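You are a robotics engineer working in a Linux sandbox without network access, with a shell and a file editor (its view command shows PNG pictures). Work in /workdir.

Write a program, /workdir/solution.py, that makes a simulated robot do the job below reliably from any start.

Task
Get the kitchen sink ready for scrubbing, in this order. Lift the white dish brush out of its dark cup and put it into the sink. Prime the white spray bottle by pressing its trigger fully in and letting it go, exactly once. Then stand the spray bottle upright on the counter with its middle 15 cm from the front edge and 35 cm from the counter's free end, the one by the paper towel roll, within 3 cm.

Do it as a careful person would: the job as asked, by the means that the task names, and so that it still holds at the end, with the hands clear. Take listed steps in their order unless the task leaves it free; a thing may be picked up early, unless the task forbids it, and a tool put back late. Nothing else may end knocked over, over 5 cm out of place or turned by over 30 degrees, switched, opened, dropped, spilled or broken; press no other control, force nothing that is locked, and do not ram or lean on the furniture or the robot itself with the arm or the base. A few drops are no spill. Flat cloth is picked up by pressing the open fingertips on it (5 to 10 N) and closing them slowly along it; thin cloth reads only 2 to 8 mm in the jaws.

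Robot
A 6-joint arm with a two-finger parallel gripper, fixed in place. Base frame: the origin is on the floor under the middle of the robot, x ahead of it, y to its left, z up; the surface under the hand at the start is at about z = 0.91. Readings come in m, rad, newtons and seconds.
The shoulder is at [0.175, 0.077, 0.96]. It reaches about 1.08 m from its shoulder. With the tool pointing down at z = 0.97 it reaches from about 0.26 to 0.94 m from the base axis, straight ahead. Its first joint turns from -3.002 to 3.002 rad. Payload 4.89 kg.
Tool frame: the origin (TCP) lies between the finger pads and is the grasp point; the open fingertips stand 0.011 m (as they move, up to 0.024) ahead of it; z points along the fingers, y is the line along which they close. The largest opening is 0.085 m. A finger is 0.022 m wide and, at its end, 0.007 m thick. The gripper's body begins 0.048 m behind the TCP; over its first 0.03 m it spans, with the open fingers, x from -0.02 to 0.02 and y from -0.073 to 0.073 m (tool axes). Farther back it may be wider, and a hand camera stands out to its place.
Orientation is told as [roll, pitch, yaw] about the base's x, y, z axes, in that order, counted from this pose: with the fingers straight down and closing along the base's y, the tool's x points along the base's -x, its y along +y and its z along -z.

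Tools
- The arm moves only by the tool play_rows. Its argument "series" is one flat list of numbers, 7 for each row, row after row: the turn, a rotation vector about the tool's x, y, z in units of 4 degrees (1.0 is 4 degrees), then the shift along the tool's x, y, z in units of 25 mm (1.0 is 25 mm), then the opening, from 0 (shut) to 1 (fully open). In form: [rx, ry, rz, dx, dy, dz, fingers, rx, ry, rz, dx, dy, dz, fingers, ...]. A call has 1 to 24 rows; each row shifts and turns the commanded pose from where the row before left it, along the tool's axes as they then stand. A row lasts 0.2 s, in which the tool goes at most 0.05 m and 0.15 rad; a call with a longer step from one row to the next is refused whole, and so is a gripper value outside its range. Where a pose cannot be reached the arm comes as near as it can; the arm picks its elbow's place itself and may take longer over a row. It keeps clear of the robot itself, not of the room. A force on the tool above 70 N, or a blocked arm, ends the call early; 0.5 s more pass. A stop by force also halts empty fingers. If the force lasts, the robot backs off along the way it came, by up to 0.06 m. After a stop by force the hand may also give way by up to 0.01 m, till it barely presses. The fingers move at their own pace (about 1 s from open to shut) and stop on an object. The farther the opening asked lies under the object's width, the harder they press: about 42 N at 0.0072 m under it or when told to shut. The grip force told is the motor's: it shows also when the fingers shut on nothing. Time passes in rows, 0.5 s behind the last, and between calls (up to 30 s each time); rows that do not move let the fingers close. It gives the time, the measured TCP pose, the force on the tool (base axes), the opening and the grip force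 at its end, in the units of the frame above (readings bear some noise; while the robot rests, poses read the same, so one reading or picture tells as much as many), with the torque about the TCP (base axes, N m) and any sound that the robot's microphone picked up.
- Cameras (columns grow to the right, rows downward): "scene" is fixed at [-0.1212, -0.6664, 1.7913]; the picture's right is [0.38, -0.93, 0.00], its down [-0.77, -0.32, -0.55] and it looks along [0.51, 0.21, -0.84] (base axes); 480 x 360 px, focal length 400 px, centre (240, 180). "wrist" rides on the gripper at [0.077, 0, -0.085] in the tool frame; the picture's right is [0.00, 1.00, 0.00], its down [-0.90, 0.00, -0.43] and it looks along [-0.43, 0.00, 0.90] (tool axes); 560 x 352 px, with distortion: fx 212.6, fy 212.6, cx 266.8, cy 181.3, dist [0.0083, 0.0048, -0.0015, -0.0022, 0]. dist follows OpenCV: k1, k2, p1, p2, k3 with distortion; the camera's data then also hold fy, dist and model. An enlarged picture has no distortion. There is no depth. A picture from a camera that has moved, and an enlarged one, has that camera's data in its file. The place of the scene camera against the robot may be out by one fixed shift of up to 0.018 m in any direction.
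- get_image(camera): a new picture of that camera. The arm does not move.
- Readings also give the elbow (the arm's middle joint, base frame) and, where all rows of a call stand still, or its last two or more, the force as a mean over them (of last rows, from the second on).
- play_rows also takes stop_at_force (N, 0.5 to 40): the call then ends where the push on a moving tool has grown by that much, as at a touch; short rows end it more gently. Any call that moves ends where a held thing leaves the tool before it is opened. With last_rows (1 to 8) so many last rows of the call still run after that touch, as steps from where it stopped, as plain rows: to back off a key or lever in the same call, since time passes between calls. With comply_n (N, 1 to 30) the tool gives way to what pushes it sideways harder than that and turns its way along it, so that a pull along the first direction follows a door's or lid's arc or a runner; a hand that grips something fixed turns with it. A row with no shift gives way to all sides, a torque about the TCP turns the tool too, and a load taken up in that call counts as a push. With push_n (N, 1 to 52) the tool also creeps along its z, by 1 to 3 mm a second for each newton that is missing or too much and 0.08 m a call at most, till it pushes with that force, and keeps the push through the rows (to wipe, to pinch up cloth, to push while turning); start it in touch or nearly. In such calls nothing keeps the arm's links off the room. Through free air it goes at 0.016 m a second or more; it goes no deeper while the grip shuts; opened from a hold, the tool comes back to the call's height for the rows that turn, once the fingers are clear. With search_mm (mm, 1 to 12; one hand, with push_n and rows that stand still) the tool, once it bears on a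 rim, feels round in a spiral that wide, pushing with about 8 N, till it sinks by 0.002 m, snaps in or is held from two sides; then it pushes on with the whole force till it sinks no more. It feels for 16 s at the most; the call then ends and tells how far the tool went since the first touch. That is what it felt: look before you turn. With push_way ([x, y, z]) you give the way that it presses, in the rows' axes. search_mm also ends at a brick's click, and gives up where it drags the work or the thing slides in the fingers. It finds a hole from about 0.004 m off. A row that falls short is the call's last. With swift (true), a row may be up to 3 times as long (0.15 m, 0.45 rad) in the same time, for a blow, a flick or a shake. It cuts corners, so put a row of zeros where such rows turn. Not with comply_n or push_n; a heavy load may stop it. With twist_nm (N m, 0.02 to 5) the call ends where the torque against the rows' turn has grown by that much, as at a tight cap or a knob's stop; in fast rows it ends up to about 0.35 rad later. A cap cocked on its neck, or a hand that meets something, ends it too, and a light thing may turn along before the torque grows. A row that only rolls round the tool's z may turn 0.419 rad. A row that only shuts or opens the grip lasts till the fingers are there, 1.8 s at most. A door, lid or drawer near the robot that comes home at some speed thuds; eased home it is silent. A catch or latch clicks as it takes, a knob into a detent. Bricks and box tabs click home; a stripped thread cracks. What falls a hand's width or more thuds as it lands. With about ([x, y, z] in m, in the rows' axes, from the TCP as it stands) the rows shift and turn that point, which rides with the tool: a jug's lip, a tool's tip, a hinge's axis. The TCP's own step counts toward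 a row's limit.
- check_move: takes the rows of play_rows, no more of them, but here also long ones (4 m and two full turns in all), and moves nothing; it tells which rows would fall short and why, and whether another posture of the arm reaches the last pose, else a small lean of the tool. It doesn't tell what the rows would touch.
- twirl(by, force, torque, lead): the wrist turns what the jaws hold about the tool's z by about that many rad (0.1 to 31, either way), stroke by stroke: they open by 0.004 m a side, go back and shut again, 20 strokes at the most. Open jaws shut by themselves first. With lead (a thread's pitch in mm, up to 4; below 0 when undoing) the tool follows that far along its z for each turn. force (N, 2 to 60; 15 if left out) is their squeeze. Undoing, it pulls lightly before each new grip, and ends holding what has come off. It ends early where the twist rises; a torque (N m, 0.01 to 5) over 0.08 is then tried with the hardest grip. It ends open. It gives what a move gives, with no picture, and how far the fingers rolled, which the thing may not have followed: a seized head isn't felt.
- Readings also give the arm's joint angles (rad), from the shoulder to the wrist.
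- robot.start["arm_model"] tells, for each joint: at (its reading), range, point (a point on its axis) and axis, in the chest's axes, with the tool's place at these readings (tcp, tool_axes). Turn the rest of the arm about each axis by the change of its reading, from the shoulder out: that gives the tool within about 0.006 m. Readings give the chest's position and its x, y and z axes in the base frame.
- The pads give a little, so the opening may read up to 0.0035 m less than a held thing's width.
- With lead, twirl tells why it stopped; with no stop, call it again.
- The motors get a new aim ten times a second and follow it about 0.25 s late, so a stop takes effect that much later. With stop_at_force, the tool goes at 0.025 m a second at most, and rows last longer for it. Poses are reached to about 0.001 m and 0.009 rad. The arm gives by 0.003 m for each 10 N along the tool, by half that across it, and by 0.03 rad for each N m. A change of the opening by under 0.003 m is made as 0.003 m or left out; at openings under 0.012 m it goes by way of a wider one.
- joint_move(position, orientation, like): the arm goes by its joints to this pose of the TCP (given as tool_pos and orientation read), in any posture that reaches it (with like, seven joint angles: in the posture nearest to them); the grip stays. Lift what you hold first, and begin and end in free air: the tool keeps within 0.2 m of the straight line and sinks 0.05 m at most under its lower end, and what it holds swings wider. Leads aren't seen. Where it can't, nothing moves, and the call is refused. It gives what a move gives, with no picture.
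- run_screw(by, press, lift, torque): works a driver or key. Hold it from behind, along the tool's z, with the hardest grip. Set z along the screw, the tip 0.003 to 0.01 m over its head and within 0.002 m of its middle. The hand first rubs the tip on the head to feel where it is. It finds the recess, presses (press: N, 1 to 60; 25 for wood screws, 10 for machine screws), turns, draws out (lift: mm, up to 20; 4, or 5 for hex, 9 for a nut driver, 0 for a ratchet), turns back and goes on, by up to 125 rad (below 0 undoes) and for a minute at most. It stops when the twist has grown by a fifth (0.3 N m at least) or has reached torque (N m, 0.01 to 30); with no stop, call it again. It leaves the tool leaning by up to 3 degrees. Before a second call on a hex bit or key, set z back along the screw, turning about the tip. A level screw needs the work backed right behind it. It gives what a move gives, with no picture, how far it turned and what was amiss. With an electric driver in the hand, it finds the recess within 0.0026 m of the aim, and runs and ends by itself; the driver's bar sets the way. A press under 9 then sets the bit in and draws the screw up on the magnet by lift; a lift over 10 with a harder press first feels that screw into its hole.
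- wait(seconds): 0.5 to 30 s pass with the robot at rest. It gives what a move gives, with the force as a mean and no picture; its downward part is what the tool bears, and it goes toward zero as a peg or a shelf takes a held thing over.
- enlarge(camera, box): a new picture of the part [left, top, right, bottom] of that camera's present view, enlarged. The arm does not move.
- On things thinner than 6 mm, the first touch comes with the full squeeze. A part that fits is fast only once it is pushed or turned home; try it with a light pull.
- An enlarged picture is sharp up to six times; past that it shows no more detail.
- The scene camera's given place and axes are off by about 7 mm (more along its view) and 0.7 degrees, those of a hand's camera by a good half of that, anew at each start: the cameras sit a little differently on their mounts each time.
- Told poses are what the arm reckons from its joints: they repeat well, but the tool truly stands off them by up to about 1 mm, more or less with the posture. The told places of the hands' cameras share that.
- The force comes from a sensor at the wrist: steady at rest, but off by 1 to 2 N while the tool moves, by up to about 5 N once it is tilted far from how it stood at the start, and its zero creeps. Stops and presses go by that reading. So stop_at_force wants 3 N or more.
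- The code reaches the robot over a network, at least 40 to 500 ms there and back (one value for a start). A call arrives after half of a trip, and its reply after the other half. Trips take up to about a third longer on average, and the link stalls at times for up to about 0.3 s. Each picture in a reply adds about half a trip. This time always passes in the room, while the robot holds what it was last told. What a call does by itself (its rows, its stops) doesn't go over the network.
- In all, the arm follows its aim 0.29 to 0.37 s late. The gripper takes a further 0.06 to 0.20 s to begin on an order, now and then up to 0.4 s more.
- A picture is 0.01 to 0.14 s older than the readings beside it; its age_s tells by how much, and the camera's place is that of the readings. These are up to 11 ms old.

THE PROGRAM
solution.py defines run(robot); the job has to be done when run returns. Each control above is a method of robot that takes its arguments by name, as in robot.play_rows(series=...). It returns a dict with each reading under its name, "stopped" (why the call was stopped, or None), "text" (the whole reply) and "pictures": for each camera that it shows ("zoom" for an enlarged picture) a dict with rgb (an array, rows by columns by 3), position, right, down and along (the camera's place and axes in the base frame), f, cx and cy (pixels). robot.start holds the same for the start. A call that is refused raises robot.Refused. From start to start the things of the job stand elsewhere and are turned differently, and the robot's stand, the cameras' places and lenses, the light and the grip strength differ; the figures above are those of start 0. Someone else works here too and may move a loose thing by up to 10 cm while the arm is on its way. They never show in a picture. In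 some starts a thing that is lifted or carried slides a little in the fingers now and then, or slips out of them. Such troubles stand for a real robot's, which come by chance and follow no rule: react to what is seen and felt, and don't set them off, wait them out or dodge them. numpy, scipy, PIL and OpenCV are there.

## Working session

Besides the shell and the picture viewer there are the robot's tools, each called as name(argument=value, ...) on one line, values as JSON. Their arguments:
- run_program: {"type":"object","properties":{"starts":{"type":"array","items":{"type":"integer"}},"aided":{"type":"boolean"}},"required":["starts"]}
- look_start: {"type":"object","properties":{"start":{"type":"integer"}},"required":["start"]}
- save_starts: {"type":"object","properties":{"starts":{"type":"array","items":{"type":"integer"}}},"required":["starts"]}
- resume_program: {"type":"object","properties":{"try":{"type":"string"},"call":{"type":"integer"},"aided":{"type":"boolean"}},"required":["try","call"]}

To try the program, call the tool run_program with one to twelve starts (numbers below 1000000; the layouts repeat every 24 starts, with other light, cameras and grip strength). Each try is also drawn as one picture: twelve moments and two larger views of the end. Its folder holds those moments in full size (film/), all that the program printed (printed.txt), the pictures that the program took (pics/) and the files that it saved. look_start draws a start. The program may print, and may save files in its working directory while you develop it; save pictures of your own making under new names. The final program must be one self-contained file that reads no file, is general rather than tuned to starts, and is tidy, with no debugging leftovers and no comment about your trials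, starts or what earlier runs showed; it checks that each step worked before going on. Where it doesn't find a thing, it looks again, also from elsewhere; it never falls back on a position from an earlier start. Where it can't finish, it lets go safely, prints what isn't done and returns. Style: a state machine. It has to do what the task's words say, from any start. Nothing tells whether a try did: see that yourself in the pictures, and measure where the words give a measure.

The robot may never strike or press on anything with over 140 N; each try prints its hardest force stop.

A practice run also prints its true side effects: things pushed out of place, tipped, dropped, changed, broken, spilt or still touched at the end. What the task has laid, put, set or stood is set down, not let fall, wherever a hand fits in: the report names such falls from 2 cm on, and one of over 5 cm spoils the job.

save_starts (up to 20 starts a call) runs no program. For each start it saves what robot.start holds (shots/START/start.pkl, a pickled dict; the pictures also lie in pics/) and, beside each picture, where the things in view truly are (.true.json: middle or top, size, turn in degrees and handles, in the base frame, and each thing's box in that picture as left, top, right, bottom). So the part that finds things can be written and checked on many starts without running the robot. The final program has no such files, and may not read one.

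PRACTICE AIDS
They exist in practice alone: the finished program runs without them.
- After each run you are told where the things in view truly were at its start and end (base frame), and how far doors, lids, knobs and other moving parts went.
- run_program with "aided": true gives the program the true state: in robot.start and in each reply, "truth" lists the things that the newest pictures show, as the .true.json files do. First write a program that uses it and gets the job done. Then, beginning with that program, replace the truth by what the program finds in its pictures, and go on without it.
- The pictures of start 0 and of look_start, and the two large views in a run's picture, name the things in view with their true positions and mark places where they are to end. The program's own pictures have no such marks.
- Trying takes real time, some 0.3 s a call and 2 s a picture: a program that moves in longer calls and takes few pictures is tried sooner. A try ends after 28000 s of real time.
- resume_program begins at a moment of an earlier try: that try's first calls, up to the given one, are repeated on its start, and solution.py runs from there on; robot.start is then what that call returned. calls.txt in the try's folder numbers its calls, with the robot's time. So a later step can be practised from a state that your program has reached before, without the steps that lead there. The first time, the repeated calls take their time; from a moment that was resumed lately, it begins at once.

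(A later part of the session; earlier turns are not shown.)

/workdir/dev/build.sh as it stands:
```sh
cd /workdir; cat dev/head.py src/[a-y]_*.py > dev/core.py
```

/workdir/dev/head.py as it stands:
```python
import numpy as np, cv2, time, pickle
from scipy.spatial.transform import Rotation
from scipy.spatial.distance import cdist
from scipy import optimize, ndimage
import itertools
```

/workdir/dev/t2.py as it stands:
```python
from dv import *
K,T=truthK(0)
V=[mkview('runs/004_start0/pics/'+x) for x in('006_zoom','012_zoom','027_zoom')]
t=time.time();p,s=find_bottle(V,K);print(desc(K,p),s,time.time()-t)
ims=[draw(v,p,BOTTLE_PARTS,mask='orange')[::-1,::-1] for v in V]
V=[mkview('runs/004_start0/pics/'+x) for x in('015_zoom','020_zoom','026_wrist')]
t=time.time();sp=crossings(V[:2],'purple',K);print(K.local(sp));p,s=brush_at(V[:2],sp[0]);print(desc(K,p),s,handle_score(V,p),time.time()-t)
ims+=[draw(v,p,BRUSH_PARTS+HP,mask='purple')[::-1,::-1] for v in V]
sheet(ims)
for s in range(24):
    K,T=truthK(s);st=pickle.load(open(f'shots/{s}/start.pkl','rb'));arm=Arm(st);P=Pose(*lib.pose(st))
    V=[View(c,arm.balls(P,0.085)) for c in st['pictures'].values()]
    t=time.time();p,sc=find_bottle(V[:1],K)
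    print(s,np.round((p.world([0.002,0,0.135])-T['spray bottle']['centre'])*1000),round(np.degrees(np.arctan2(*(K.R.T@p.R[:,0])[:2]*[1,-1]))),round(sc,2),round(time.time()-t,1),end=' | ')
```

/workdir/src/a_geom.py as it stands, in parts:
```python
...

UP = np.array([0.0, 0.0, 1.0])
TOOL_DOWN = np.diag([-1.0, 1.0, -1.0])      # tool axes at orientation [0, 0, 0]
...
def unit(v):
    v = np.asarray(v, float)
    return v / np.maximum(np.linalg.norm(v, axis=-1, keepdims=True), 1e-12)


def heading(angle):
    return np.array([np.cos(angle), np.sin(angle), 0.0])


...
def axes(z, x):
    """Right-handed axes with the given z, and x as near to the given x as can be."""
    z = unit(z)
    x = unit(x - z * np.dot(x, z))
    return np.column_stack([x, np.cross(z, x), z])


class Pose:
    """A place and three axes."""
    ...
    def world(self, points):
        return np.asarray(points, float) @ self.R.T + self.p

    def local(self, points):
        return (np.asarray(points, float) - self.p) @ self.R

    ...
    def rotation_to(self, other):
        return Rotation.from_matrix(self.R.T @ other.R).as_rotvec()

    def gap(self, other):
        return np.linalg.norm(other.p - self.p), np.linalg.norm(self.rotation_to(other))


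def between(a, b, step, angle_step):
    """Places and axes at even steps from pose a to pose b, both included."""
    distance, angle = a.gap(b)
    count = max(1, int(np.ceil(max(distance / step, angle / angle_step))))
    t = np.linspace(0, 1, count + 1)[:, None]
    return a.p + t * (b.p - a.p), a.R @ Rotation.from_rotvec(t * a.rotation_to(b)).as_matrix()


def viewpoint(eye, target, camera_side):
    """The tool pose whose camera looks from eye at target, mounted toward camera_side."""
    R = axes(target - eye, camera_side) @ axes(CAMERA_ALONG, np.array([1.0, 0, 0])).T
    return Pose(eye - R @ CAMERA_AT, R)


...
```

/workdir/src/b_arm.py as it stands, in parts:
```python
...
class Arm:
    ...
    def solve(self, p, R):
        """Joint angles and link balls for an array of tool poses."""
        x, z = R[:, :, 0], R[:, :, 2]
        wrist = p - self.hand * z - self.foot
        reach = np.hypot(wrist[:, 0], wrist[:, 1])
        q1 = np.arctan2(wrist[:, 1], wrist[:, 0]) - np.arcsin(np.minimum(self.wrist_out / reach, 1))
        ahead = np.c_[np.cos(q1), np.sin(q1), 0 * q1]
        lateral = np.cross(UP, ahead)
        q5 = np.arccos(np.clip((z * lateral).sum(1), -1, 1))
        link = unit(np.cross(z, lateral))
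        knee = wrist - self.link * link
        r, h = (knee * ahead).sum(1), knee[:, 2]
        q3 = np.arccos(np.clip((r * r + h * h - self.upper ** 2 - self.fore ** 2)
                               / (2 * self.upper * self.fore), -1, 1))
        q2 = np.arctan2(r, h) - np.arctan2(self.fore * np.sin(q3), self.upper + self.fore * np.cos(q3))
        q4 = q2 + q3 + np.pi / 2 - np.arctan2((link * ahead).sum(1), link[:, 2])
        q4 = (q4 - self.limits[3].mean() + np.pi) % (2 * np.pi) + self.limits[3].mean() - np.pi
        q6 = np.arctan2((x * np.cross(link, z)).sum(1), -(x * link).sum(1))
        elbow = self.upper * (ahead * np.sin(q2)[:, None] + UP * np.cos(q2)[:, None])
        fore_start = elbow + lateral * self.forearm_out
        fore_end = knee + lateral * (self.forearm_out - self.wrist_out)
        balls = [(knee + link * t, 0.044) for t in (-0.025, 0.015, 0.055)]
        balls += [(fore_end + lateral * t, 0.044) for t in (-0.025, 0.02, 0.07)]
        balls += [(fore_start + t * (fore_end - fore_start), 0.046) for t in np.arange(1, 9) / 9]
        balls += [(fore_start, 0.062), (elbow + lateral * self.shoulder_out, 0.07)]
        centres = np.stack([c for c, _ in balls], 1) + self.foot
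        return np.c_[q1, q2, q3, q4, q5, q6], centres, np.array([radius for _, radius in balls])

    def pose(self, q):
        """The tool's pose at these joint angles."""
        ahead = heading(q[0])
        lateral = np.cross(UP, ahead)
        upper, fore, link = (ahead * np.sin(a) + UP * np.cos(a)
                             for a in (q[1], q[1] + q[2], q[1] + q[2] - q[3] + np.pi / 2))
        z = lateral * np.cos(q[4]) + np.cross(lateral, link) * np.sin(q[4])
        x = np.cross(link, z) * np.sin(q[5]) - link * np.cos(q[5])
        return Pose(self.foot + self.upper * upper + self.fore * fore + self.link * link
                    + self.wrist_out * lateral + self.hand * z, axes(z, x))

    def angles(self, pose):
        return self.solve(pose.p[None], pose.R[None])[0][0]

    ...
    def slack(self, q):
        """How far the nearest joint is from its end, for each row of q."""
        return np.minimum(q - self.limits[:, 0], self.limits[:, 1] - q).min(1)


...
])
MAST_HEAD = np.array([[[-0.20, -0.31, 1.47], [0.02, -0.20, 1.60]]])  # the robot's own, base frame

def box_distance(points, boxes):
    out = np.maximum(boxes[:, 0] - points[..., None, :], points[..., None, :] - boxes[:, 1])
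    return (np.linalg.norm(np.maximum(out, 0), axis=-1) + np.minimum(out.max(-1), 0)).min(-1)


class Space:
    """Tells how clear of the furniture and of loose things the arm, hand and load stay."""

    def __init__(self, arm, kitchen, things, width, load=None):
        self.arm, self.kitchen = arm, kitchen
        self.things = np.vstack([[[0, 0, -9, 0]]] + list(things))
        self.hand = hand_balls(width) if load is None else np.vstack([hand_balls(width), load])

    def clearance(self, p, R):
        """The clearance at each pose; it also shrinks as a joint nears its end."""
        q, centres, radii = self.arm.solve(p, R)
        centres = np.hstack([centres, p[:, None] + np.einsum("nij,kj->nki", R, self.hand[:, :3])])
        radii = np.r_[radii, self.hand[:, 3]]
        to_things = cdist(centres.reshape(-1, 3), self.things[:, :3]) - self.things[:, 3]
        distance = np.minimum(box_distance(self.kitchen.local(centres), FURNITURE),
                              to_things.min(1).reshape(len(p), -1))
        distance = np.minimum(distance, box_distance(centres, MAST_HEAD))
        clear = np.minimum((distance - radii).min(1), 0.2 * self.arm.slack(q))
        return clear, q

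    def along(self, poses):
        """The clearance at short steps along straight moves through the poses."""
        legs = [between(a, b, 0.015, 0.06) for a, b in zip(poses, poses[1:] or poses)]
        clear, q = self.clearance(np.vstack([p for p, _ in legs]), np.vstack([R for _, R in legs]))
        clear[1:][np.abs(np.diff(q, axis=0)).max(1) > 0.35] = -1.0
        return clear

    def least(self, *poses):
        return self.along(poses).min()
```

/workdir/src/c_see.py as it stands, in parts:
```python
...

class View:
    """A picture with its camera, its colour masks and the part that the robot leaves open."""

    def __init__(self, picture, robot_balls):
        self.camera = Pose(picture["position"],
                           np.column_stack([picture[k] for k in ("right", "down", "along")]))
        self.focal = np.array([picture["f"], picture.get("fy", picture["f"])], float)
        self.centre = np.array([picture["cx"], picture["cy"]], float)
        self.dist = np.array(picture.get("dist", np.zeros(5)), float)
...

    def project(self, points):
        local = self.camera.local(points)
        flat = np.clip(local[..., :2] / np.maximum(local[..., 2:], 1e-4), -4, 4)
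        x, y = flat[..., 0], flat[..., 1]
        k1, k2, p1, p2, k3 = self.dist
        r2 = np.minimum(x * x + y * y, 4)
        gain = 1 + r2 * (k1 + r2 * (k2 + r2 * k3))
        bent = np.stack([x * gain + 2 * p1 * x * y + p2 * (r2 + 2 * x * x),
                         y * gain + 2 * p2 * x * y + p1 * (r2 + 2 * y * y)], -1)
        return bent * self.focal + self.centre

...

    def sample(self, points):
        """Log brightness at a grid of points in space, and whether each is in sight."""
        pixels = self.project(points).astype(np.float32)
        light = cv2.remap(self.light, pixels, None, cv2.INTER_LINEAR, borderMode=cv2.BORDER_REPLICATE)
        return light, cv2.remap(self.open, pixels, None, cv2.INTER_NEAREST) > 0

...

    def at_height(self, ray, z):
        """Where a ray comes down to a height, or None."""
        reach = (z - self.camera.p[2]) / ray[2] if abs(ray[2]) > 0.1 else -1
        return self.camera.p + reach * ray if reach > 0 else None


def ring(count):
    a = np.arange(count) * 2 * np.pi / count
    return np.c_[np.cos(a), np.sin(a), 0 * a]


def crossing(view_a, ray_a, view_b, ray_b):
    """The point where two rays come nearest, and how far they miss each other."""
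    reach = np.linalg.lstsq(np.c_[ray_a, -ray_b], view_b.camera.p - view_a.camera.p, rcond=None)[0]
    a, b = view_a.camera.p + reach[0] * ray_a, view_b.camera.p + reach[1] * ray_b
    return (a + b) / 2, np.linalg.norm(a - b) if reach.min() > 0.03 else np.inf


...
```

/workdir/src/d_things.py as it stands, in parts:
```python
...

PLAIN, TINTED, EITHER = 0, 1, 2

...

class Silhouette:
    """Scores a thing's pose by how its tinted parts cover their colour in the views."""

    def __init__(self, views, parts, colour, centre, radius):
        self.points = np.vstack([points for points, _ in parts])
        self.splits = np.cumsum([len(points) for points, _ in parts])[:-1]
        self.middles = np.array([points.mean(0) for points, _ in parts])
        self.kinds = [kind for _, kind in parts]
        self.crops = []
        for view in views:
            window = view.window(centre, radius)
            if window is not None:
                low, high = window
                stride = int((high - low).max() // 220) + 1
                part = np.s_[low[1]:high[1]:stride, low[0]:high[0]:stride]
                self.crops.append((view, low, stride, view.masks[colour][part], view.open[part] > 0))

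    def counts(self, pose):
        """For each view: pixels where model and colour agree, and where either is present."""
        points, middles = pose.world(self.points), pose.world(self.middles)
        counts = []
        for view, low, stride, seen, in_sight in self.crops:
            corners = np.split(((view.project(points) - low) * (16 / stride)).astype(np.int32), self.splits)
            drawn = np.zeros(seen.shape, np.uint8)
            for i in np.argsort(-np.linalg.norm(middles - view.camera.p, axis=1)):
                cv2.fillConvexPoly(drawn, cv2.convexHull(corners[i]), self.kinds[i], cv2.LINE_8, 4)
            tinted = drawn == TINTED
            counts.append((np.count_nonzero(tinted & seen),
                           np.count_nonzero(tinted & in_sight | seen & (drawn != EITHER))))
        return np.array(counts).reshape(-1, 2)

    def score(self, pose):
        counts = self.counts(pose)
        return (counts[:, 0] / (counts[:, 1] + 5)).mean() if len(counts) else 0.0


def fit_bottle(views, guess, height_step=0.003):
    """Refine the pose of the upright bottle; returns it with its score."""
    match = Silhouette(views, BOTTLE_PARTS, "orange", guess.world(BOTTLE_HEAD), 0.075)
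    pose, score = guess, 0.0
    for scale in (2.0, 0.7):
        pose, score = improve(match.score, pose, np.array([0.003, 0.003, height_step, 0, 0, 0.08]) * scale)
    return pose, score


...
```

View /workdir/dev/m.png

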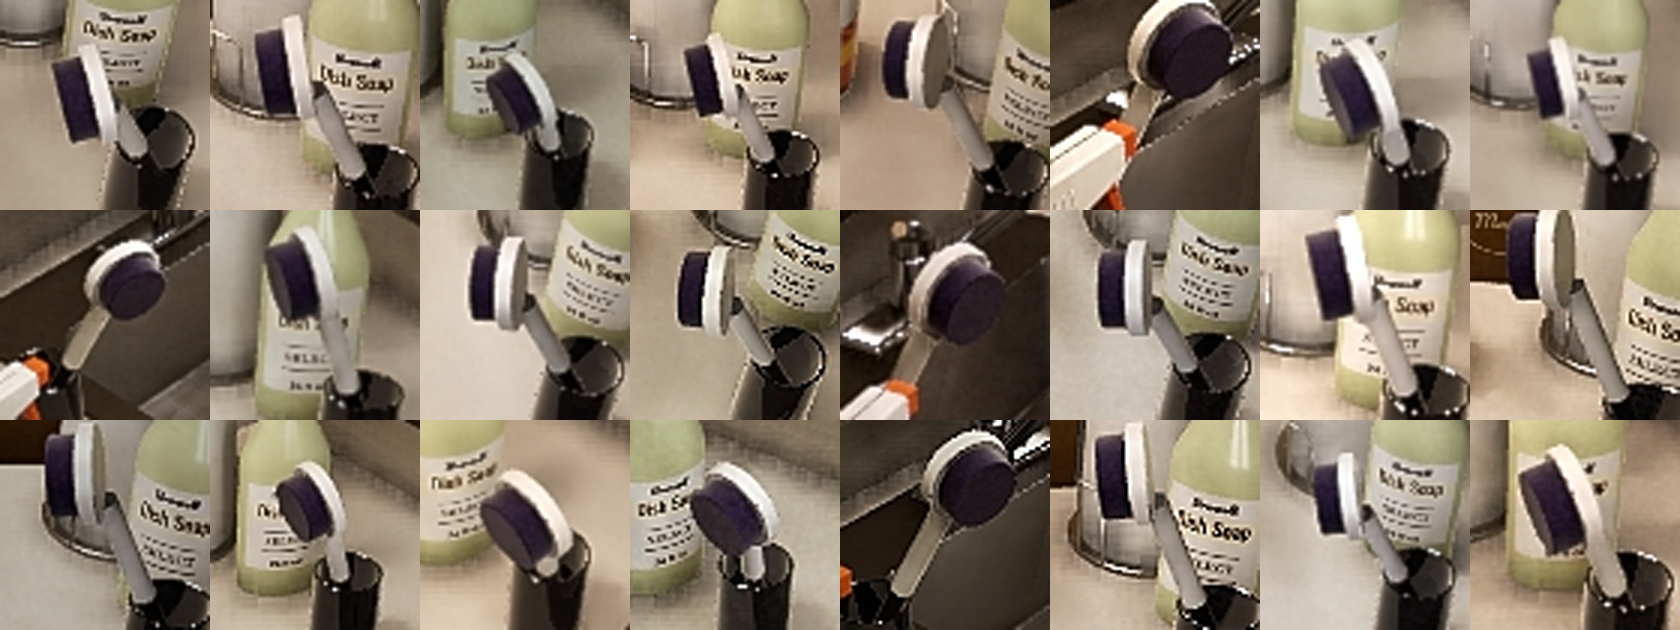

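```bash
cd /workdir && cp -r src dev/src_v0 && python3 - <<'E'
import re
p='src/a_geom.py';s=open(p).read()
old=s[s.index('def between('):s.index('def viewpoint(')]
new='''def straight(*poses):
    """A way: places and axes at short steps along straight moves through the poses."""
    places, frames = [], []
    for a, b in zip(poses, poses[1:] or poses):
        distance, angle = a.gap(b)
        t = np.linspace(0, 1, int(max(distance / 0.015, angle / 0.06)) + 2)[:, None]
        places.append(a.p + t * (b.p - a.p))
        frames.append(a.R @ Rotation.from_rotvec(t * a.rotation_to(b)).as_matrix())
    return np.vstack(places), np.vstack(frames)


def paced(way, step):
    """Poses along a way, at most a step apart, with half steps at both ends."""
    places, turns = way[0], Rotation.from_matrix(way[1])
    lengths = np.maximum(np.linalg.norm(np.diff(places, axis=0), axis=1),
                         0.3 * (turns[:-1].inv() * turns[1:]).magnitude())
    at = np.r_[0, np.cumsum(lengths + 1e-9)]
    count = int(np.ceil(at[-1] / step))
    marks = np.minimum((np.arange(count + 1) + 0.5) / count, 1) * at[-1]
    return [Pose([np.interp(mark, at, column) for column in places.T], R)
            for mark, R in zip(marks, Slerp(at, turns)(marks).as_matrix())]


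'''
s=s.replace(old,new)
s=s.replace('''    x = unit(x - z * np.dot(x, z))
    return np.column_stack([x, np.cross(z, x), z])''','''    x = unit(x - z * np.sum(x * z, -1, keepdims=True))
    return np.stack([x, np.cross(z, x), z], -1)''')
s=s.replace('UP = np.array([0.0, 0.0, 1.0])','X, Y, UP = np.eye(3)').replace('np.array([1.0, 0, 0])','X')
s=s.replace("    return np.array([np.cos(angle), np.sin(angle), 0.0])","""    return np.stack([np.cos(angle), np.sin(angle), 0.0 * angle], -1)""")
open(p,'w').write(s)

p='src/b_arm.py';s=open(p).read()
old=s[s.index('    def pose(self, q):'):s.index('    def angles(')]
new='''    def forward(self, q):
        """The tool's places and axes for an array of joint angles."""
        ahead = heading(q[:, 0])
        lateral = np.cross(UP, ahead)
        _, q2, q3, q4, q5, q6 = q.T[..., None]
        upper, fore, link = (ahead * np.sin(a) + UP * np.cos(a)
                             for a in (q2, q2 + q3, q2 + q3 - q4 + np.pi / 2))
        z = lateral * np.cos(q5) + np.cross(lateral, link) * np.sin(q5)
        x = np.cross(link, z) * np.sin(q6) - link * np.cos(q6)
        return (self.foot + self.upper * upper + self.fore * fore + self.link * link
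                + self.wrist_out * lateral + self.hand * z), axes(z, x)

    def by_joints(self, *stops):
        """The way of the tool as the joints go evenly through these sets of angles."""
        return self.forward(np.vstack([np.linspace(a, b, int(np.abs(b - a).max() / 0.03) + 2)
                                       for a, b in zip(stops, stops[1:])]))

'''
s=s.replace(old,new).replace("ahead = np.c_[np.cos(q1), np.sin(q1), 0 * q1]","ahead = heading(q1)")
old=s[s.index('class Space:'):]
new='''class Space:
    """Tells how clear of boxes in the kitchen and of loose things the arm, hand and load stay."""

    def __init__(self, arm, kitchen, boxes, things, tool):
        self.arm, self.kitchen, self.boxes, self.tool = arm, kitchen, boxes, tool
        self.things = np.vstack([[[0, 0, -9, 0]], *things])

    def clearance(self, p, R):
        """The clearance and the joint angles at each pose; a joint near its end counts as tight."""
        q, centres, radii = self.arm.solve(p, R)
        centres = np.hstack([centres, p[:, None] + np.einsum("nij,kj->nki", R, self.tool[:, :3])])
        radii = np.r_[radii, self.tool[:, 3]]
        to_things = cdist(centres.reshape(-1, 3), self.things[:, :3]) - self.things[:, 3]
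        distance = np.minimum.reduce([box_distance(self.kitchen.local(centres), self.boxes),
                                      box_distance(centres, MAST_HEAD),
                                      to_things.min(1).reshape(len(p), -1)])
        return np.minimum((distance - radii).min(1), 0.2 * self.arm.slack(q)), q

    def along(self, way):
        clear, q = self.clearance(*way)
        clear[1:][np.abs(np.diff(q, axis=0)).max(1) > 0.35] = -1.0  # a joint would have to jump
        return clear

    def least(self, *poses):
        return self.along(straight(*poses)).min()


def routes(spaces, start, goal, rng, margin=0.03):
    """Yields ways from start to goal that are clear in all the spaces, short ones first."""
    arm = spaces[0].arm
    ends = np.array([start.p, goal.p])
    at_ends = [np.array([space.least(start), space.least(goal)]) for space in spaces]

    def is_clear(way):  # near its ends, a way may be as tight as they are
        allowed = 0.25 * cdist(way[0], ends) - 0.004
        return all((space.along(way) >= np.minimum(margin, (tight + allowed).min(1))).all()
                   for space, tight in zip(spaces, at_ends))

    if is_clear(straight(start, goal)):
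        yield straight(start, goal)
    first, last = arm.angles(start), arm.angles(goal)
    vias = first + rng.uniform(0, 1, (1500, 1)) * (last - first)
    vias += rng.normal(size=vias.shape) * rng.uniform(0, 0.6, (len(vias), 1))
    vias = vias[arm.slack(vias) > 0.15]
    for space in spaces:
        vias = vias[space.clearance(*arm.forward(vias))[0] > margin]
    length = (np.linalg.norm(vias - first, axis=1) + np.linalg.norm(vias - last, axis=1)
              + 5 * cdist(arm.forward(vias)[0], ends).sum(1))
    from_start, to_goal = [], []
    for via in vias[np.argsort(length)[:250]]:
        out, back = is_clear(arm.by_joints(first, via)), is_clear(arm.by_joints(via, last))
        if out and back:
            yield arm.by_joints(first, via, last)
        elif out or back:
            (from_start if out else to_goal).append(via)
    for a, b in itertools.product(from_start[:12], to_goal[:12]):
        if is_clear(arm.by_joints(a, b)):
            yield arm.by_joints(first, a, b, last)
'''
s=s.replace(old,new)
s=s.replace("MAST_HEAD = np","CLUTTER = np.array([[[0.02, -0.46, -0.5], [0.60, 0.0, 0.275]]])      # wherever loose things may stand\nMAST_HEAD = np")
open(p,'w').write(s)

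p='src/c_see.py';s=open(p).read()
old=s[s.index('class View:'):s.index('    def project(')]
new='''class Camera:
    """Where a camera is and how it draws."""

    def __init__(self, picture):
        self.pose = Pose(picture["position"],
                         np.column_stack([picture[k] for k in ("right", "down", "along")]))
        self.focal = np.array([picture["f"], picture.get("fy", picture["f"])], float)
        self.centre = np.array([picture["cx"], picture["cy"]], float)
        self.dist = np.array(picture.get("dist", np.zeros(5)), float)
        self.size = np.array(picture["rgb"].shape[1::-1])

'''
s=s.replace(old,new)
ah=s[s.index('    def at_height('):s.index('def ring(')]
s=s.replace(ah,'\n')
s=s.replace('    def sample(',ah+'''class View(Camera):
    """A picture, with its colour masks and the part of it that the robot leaves open."""

    def __init__(self, picture, robot_balls):
        super().__init__(picture)
        rgb = cv2.GaussianBlur(picture["rgb"].astype(np.float32), (0, 0), 0.8) + 4
        self.light = np.log(rgb.mean(2))
        hidden = np.zeros(self.light.shape, np.uint8)
        for ball in robot_balls:
            outline = self.outline(ball[:3], ball[3] + 0.003)
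            if outline is not None:
                cv2.fillConvexPoly(hidden, cv2.convexHull(outline.astype(np.int32)), 1)
        self.open = 1 - hidden
        red, blue = np.log(rgb[..., 0] / rgb[..., 1]), np.log(rgb[..., 2] / rgb[..., 1])
        soft = cv2.GaussianBlur(rgb, (0, 0), 1.0)
        violet = np.log(soft[..., ::2] / soft[..., 1:2])
        self.masks = {
            "orange": (red > 0.66) & (blue < -0.45) & (rgb[..., 0] > 45),
            "purple": ((violet[..., 0] > 0.1) & (violet[..., 1] > 0.08)
                       & (violet[..., 1] > violet[..., 0] - 0.35) & (soft[..., 2] > 16)),
            "green": (red < -0.4) & (blue < -0.6) & (rgb[..., 1] > 35),
            "black": (rgb.mean(2) < 26) & (hidden == 0)}

    def sample(''')
s=s.replace('self.camera.','self.pose.').replace('view_b.camera','view_b.pose').replace('view_a.camera','view_a.pose')
s=s.replace('''    a = np.arange(count) * 2 * np.pi / count
    return np.c_[np.cos(a), np.sin(a), 0 * a]''','''    return heading(np.arange(count) * 2 * np.pi / count)''')
open(p,'w').write(s)

p='src/d_things.py';s=open(p).read()
s=s.replace('view.camera.','view.pose.')
old=s[s.index('class Silhouette:'):s.index('def fit_bottle(')]
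new='''class Silhouette:
    """Scores a thing's pose by how its tinted parts cover their colour in the views."""

    def __init__(self, views, parts, colour, centre, radius):
        self.points = np.vstack([points for points, _ in parts])
        self.splits = np.cumsum([len(points) for points, _ in parts])[:-1]
        self.middles = np.array([points.mean(0) for points, _ in parts])
        self.kinds = [kind for _, kind in parts]
        self.crops = []
        for view in views:
            window = view.window(centre, radius)
            if window is not None:
                low, high = window
                stride = int((high - low).max() // 220) + 1
                part = np.s_[low[1]:high[1]:stride, low[0]:high[0]:stride]
                seen = view.masks[colour][part]
                shade = view.masks["black"][part] & ~seen & (colour == "purple")  # its shaded side
                self.crops.append((view, low, stride, seen, shade, view.open[part] > 0))

    def scores(self, pose):
        """For each view, the share of pixels on which the model and the picture agree."""
        points, middles = pose.world(self.points), pose.world(self.middles)
        scores = []
        for view, low, stride, seen, shade, in_sight in self.crops:
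            corners = np.split(((view.project(points) - low) * (16 / stride)).astype(np.int32), self.splits)
            drawn = np.zeros(seen.shape, np.uint8)
            for i in np.argsort(-np.linalg.norm(middles - view.pose.p, axis=1)):
                cv2.fillConvexPoly(drawn, cv2.convexHull(corners[i]), self.kinds[i], cv2.LINE_8, 4)
            tinted = drawn == TINTED
            agreed = np.count_nonzero(tinted & seen)
            agreed += min(0.8 * np.count_nonzero(tinted & shade), 3 * agreed)
            present = tinted & in_sight | seen & (drawn != EITHER) | shade & (drawn == WHITE)
            scores.append(agreed / (np.count_nonzero(present) + 5))
        return np.array(scores or [0.0])

    def score(self, pose):
        return self.scores(pose).mean()


'''
s=s.replace(old,new).replace('PLAIN, TINTED, EITHER = 0, 1, 2','WHITE, TINTED, EITHER = 1, 2, 3  # the colours of a thing\'s parts').replace('PLAIN','WHITE')
open(p,'w').write(s)
p='dev/head.py';s=open(p).read().replace('import Rotation','import Rotation, Slerp')+'import enum\n';open(p,'w').write(s)
p='dev/dv.py';s=open(p).read().replace('if l==1','if l==2');open(p,'w').write(s)
E
sh dev/build.sh; python3 dev/t2.py
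```

```text
p=[ 0.1928 -0.1907 -0.0008] x=[ 0.034 -0.999  0.   ] z=[0. 0. 1.] 0.7016425488382046 0.33437538146972656
[[ 0.25454668 -0.39726909  0.2255925 ]]
p=[ 0.273  -0.3978  0.2236] x=[-0.944  0.239 -0.227] z=[-0.262 -0.123  0.957] 0.8894945618518486 0.6636860648711591 0.7233543395996094
0 [ 23.  12. -10.] -2 0.66 0.1 | 1 [39. 14. -7.] -3 0.6 0.1 | 2 [12. -5. -7.] -5 0.52 0.1 | 3 [ 1.  5. 10.] 8 0.69 0.1 | 4 [-2.  9. -8.] -2 0.65 0.1 | 5 [ 16. -20.   2.] -158 0.43 0.1 | 6 [ 13.  -1. -15.] -3 0.64 0.1 | 7 [-24. -11.  10.] 9 0.72 0.1 | 8 [ 4. -9. -7.] -2 0.66 0.1 | 9 [  8. -23.  -4.] 4 0.68 0.1 | 10 [12. -0. -9.] 6 0.45 0.1 | 11 [ 29.  12. -15.] 0 0.55 0.1 | 12 [-30. -50.   2.] -157 0.47 0.1 | 13 [ 24.  20. -11.] -3 0.54 0.1 | 14 [30. 40. -4.] 9 0.74 0.1 | 15 [40. 53. -3.] 3 0.75 0.1 | 16 [32. 40. -6.] 2 0.61 0.1 | 17 [59.  7. -8.] -4 0.73 0.1 | 18 [ 26.   1. -23.] -5 0.65 0.1 | 19 [  6.  26. -16.] -6 0.62 0.1 | 20 [ 15.  -9. -12.] -1 0.7 0.1 | 21 [38. 20. -2.] -4 0.76 0.1 | 22 [29. 25. -7.] 3 0.58 0.1 | 23 [28. 14. -7.] -3 0.72 0.1 | 
```

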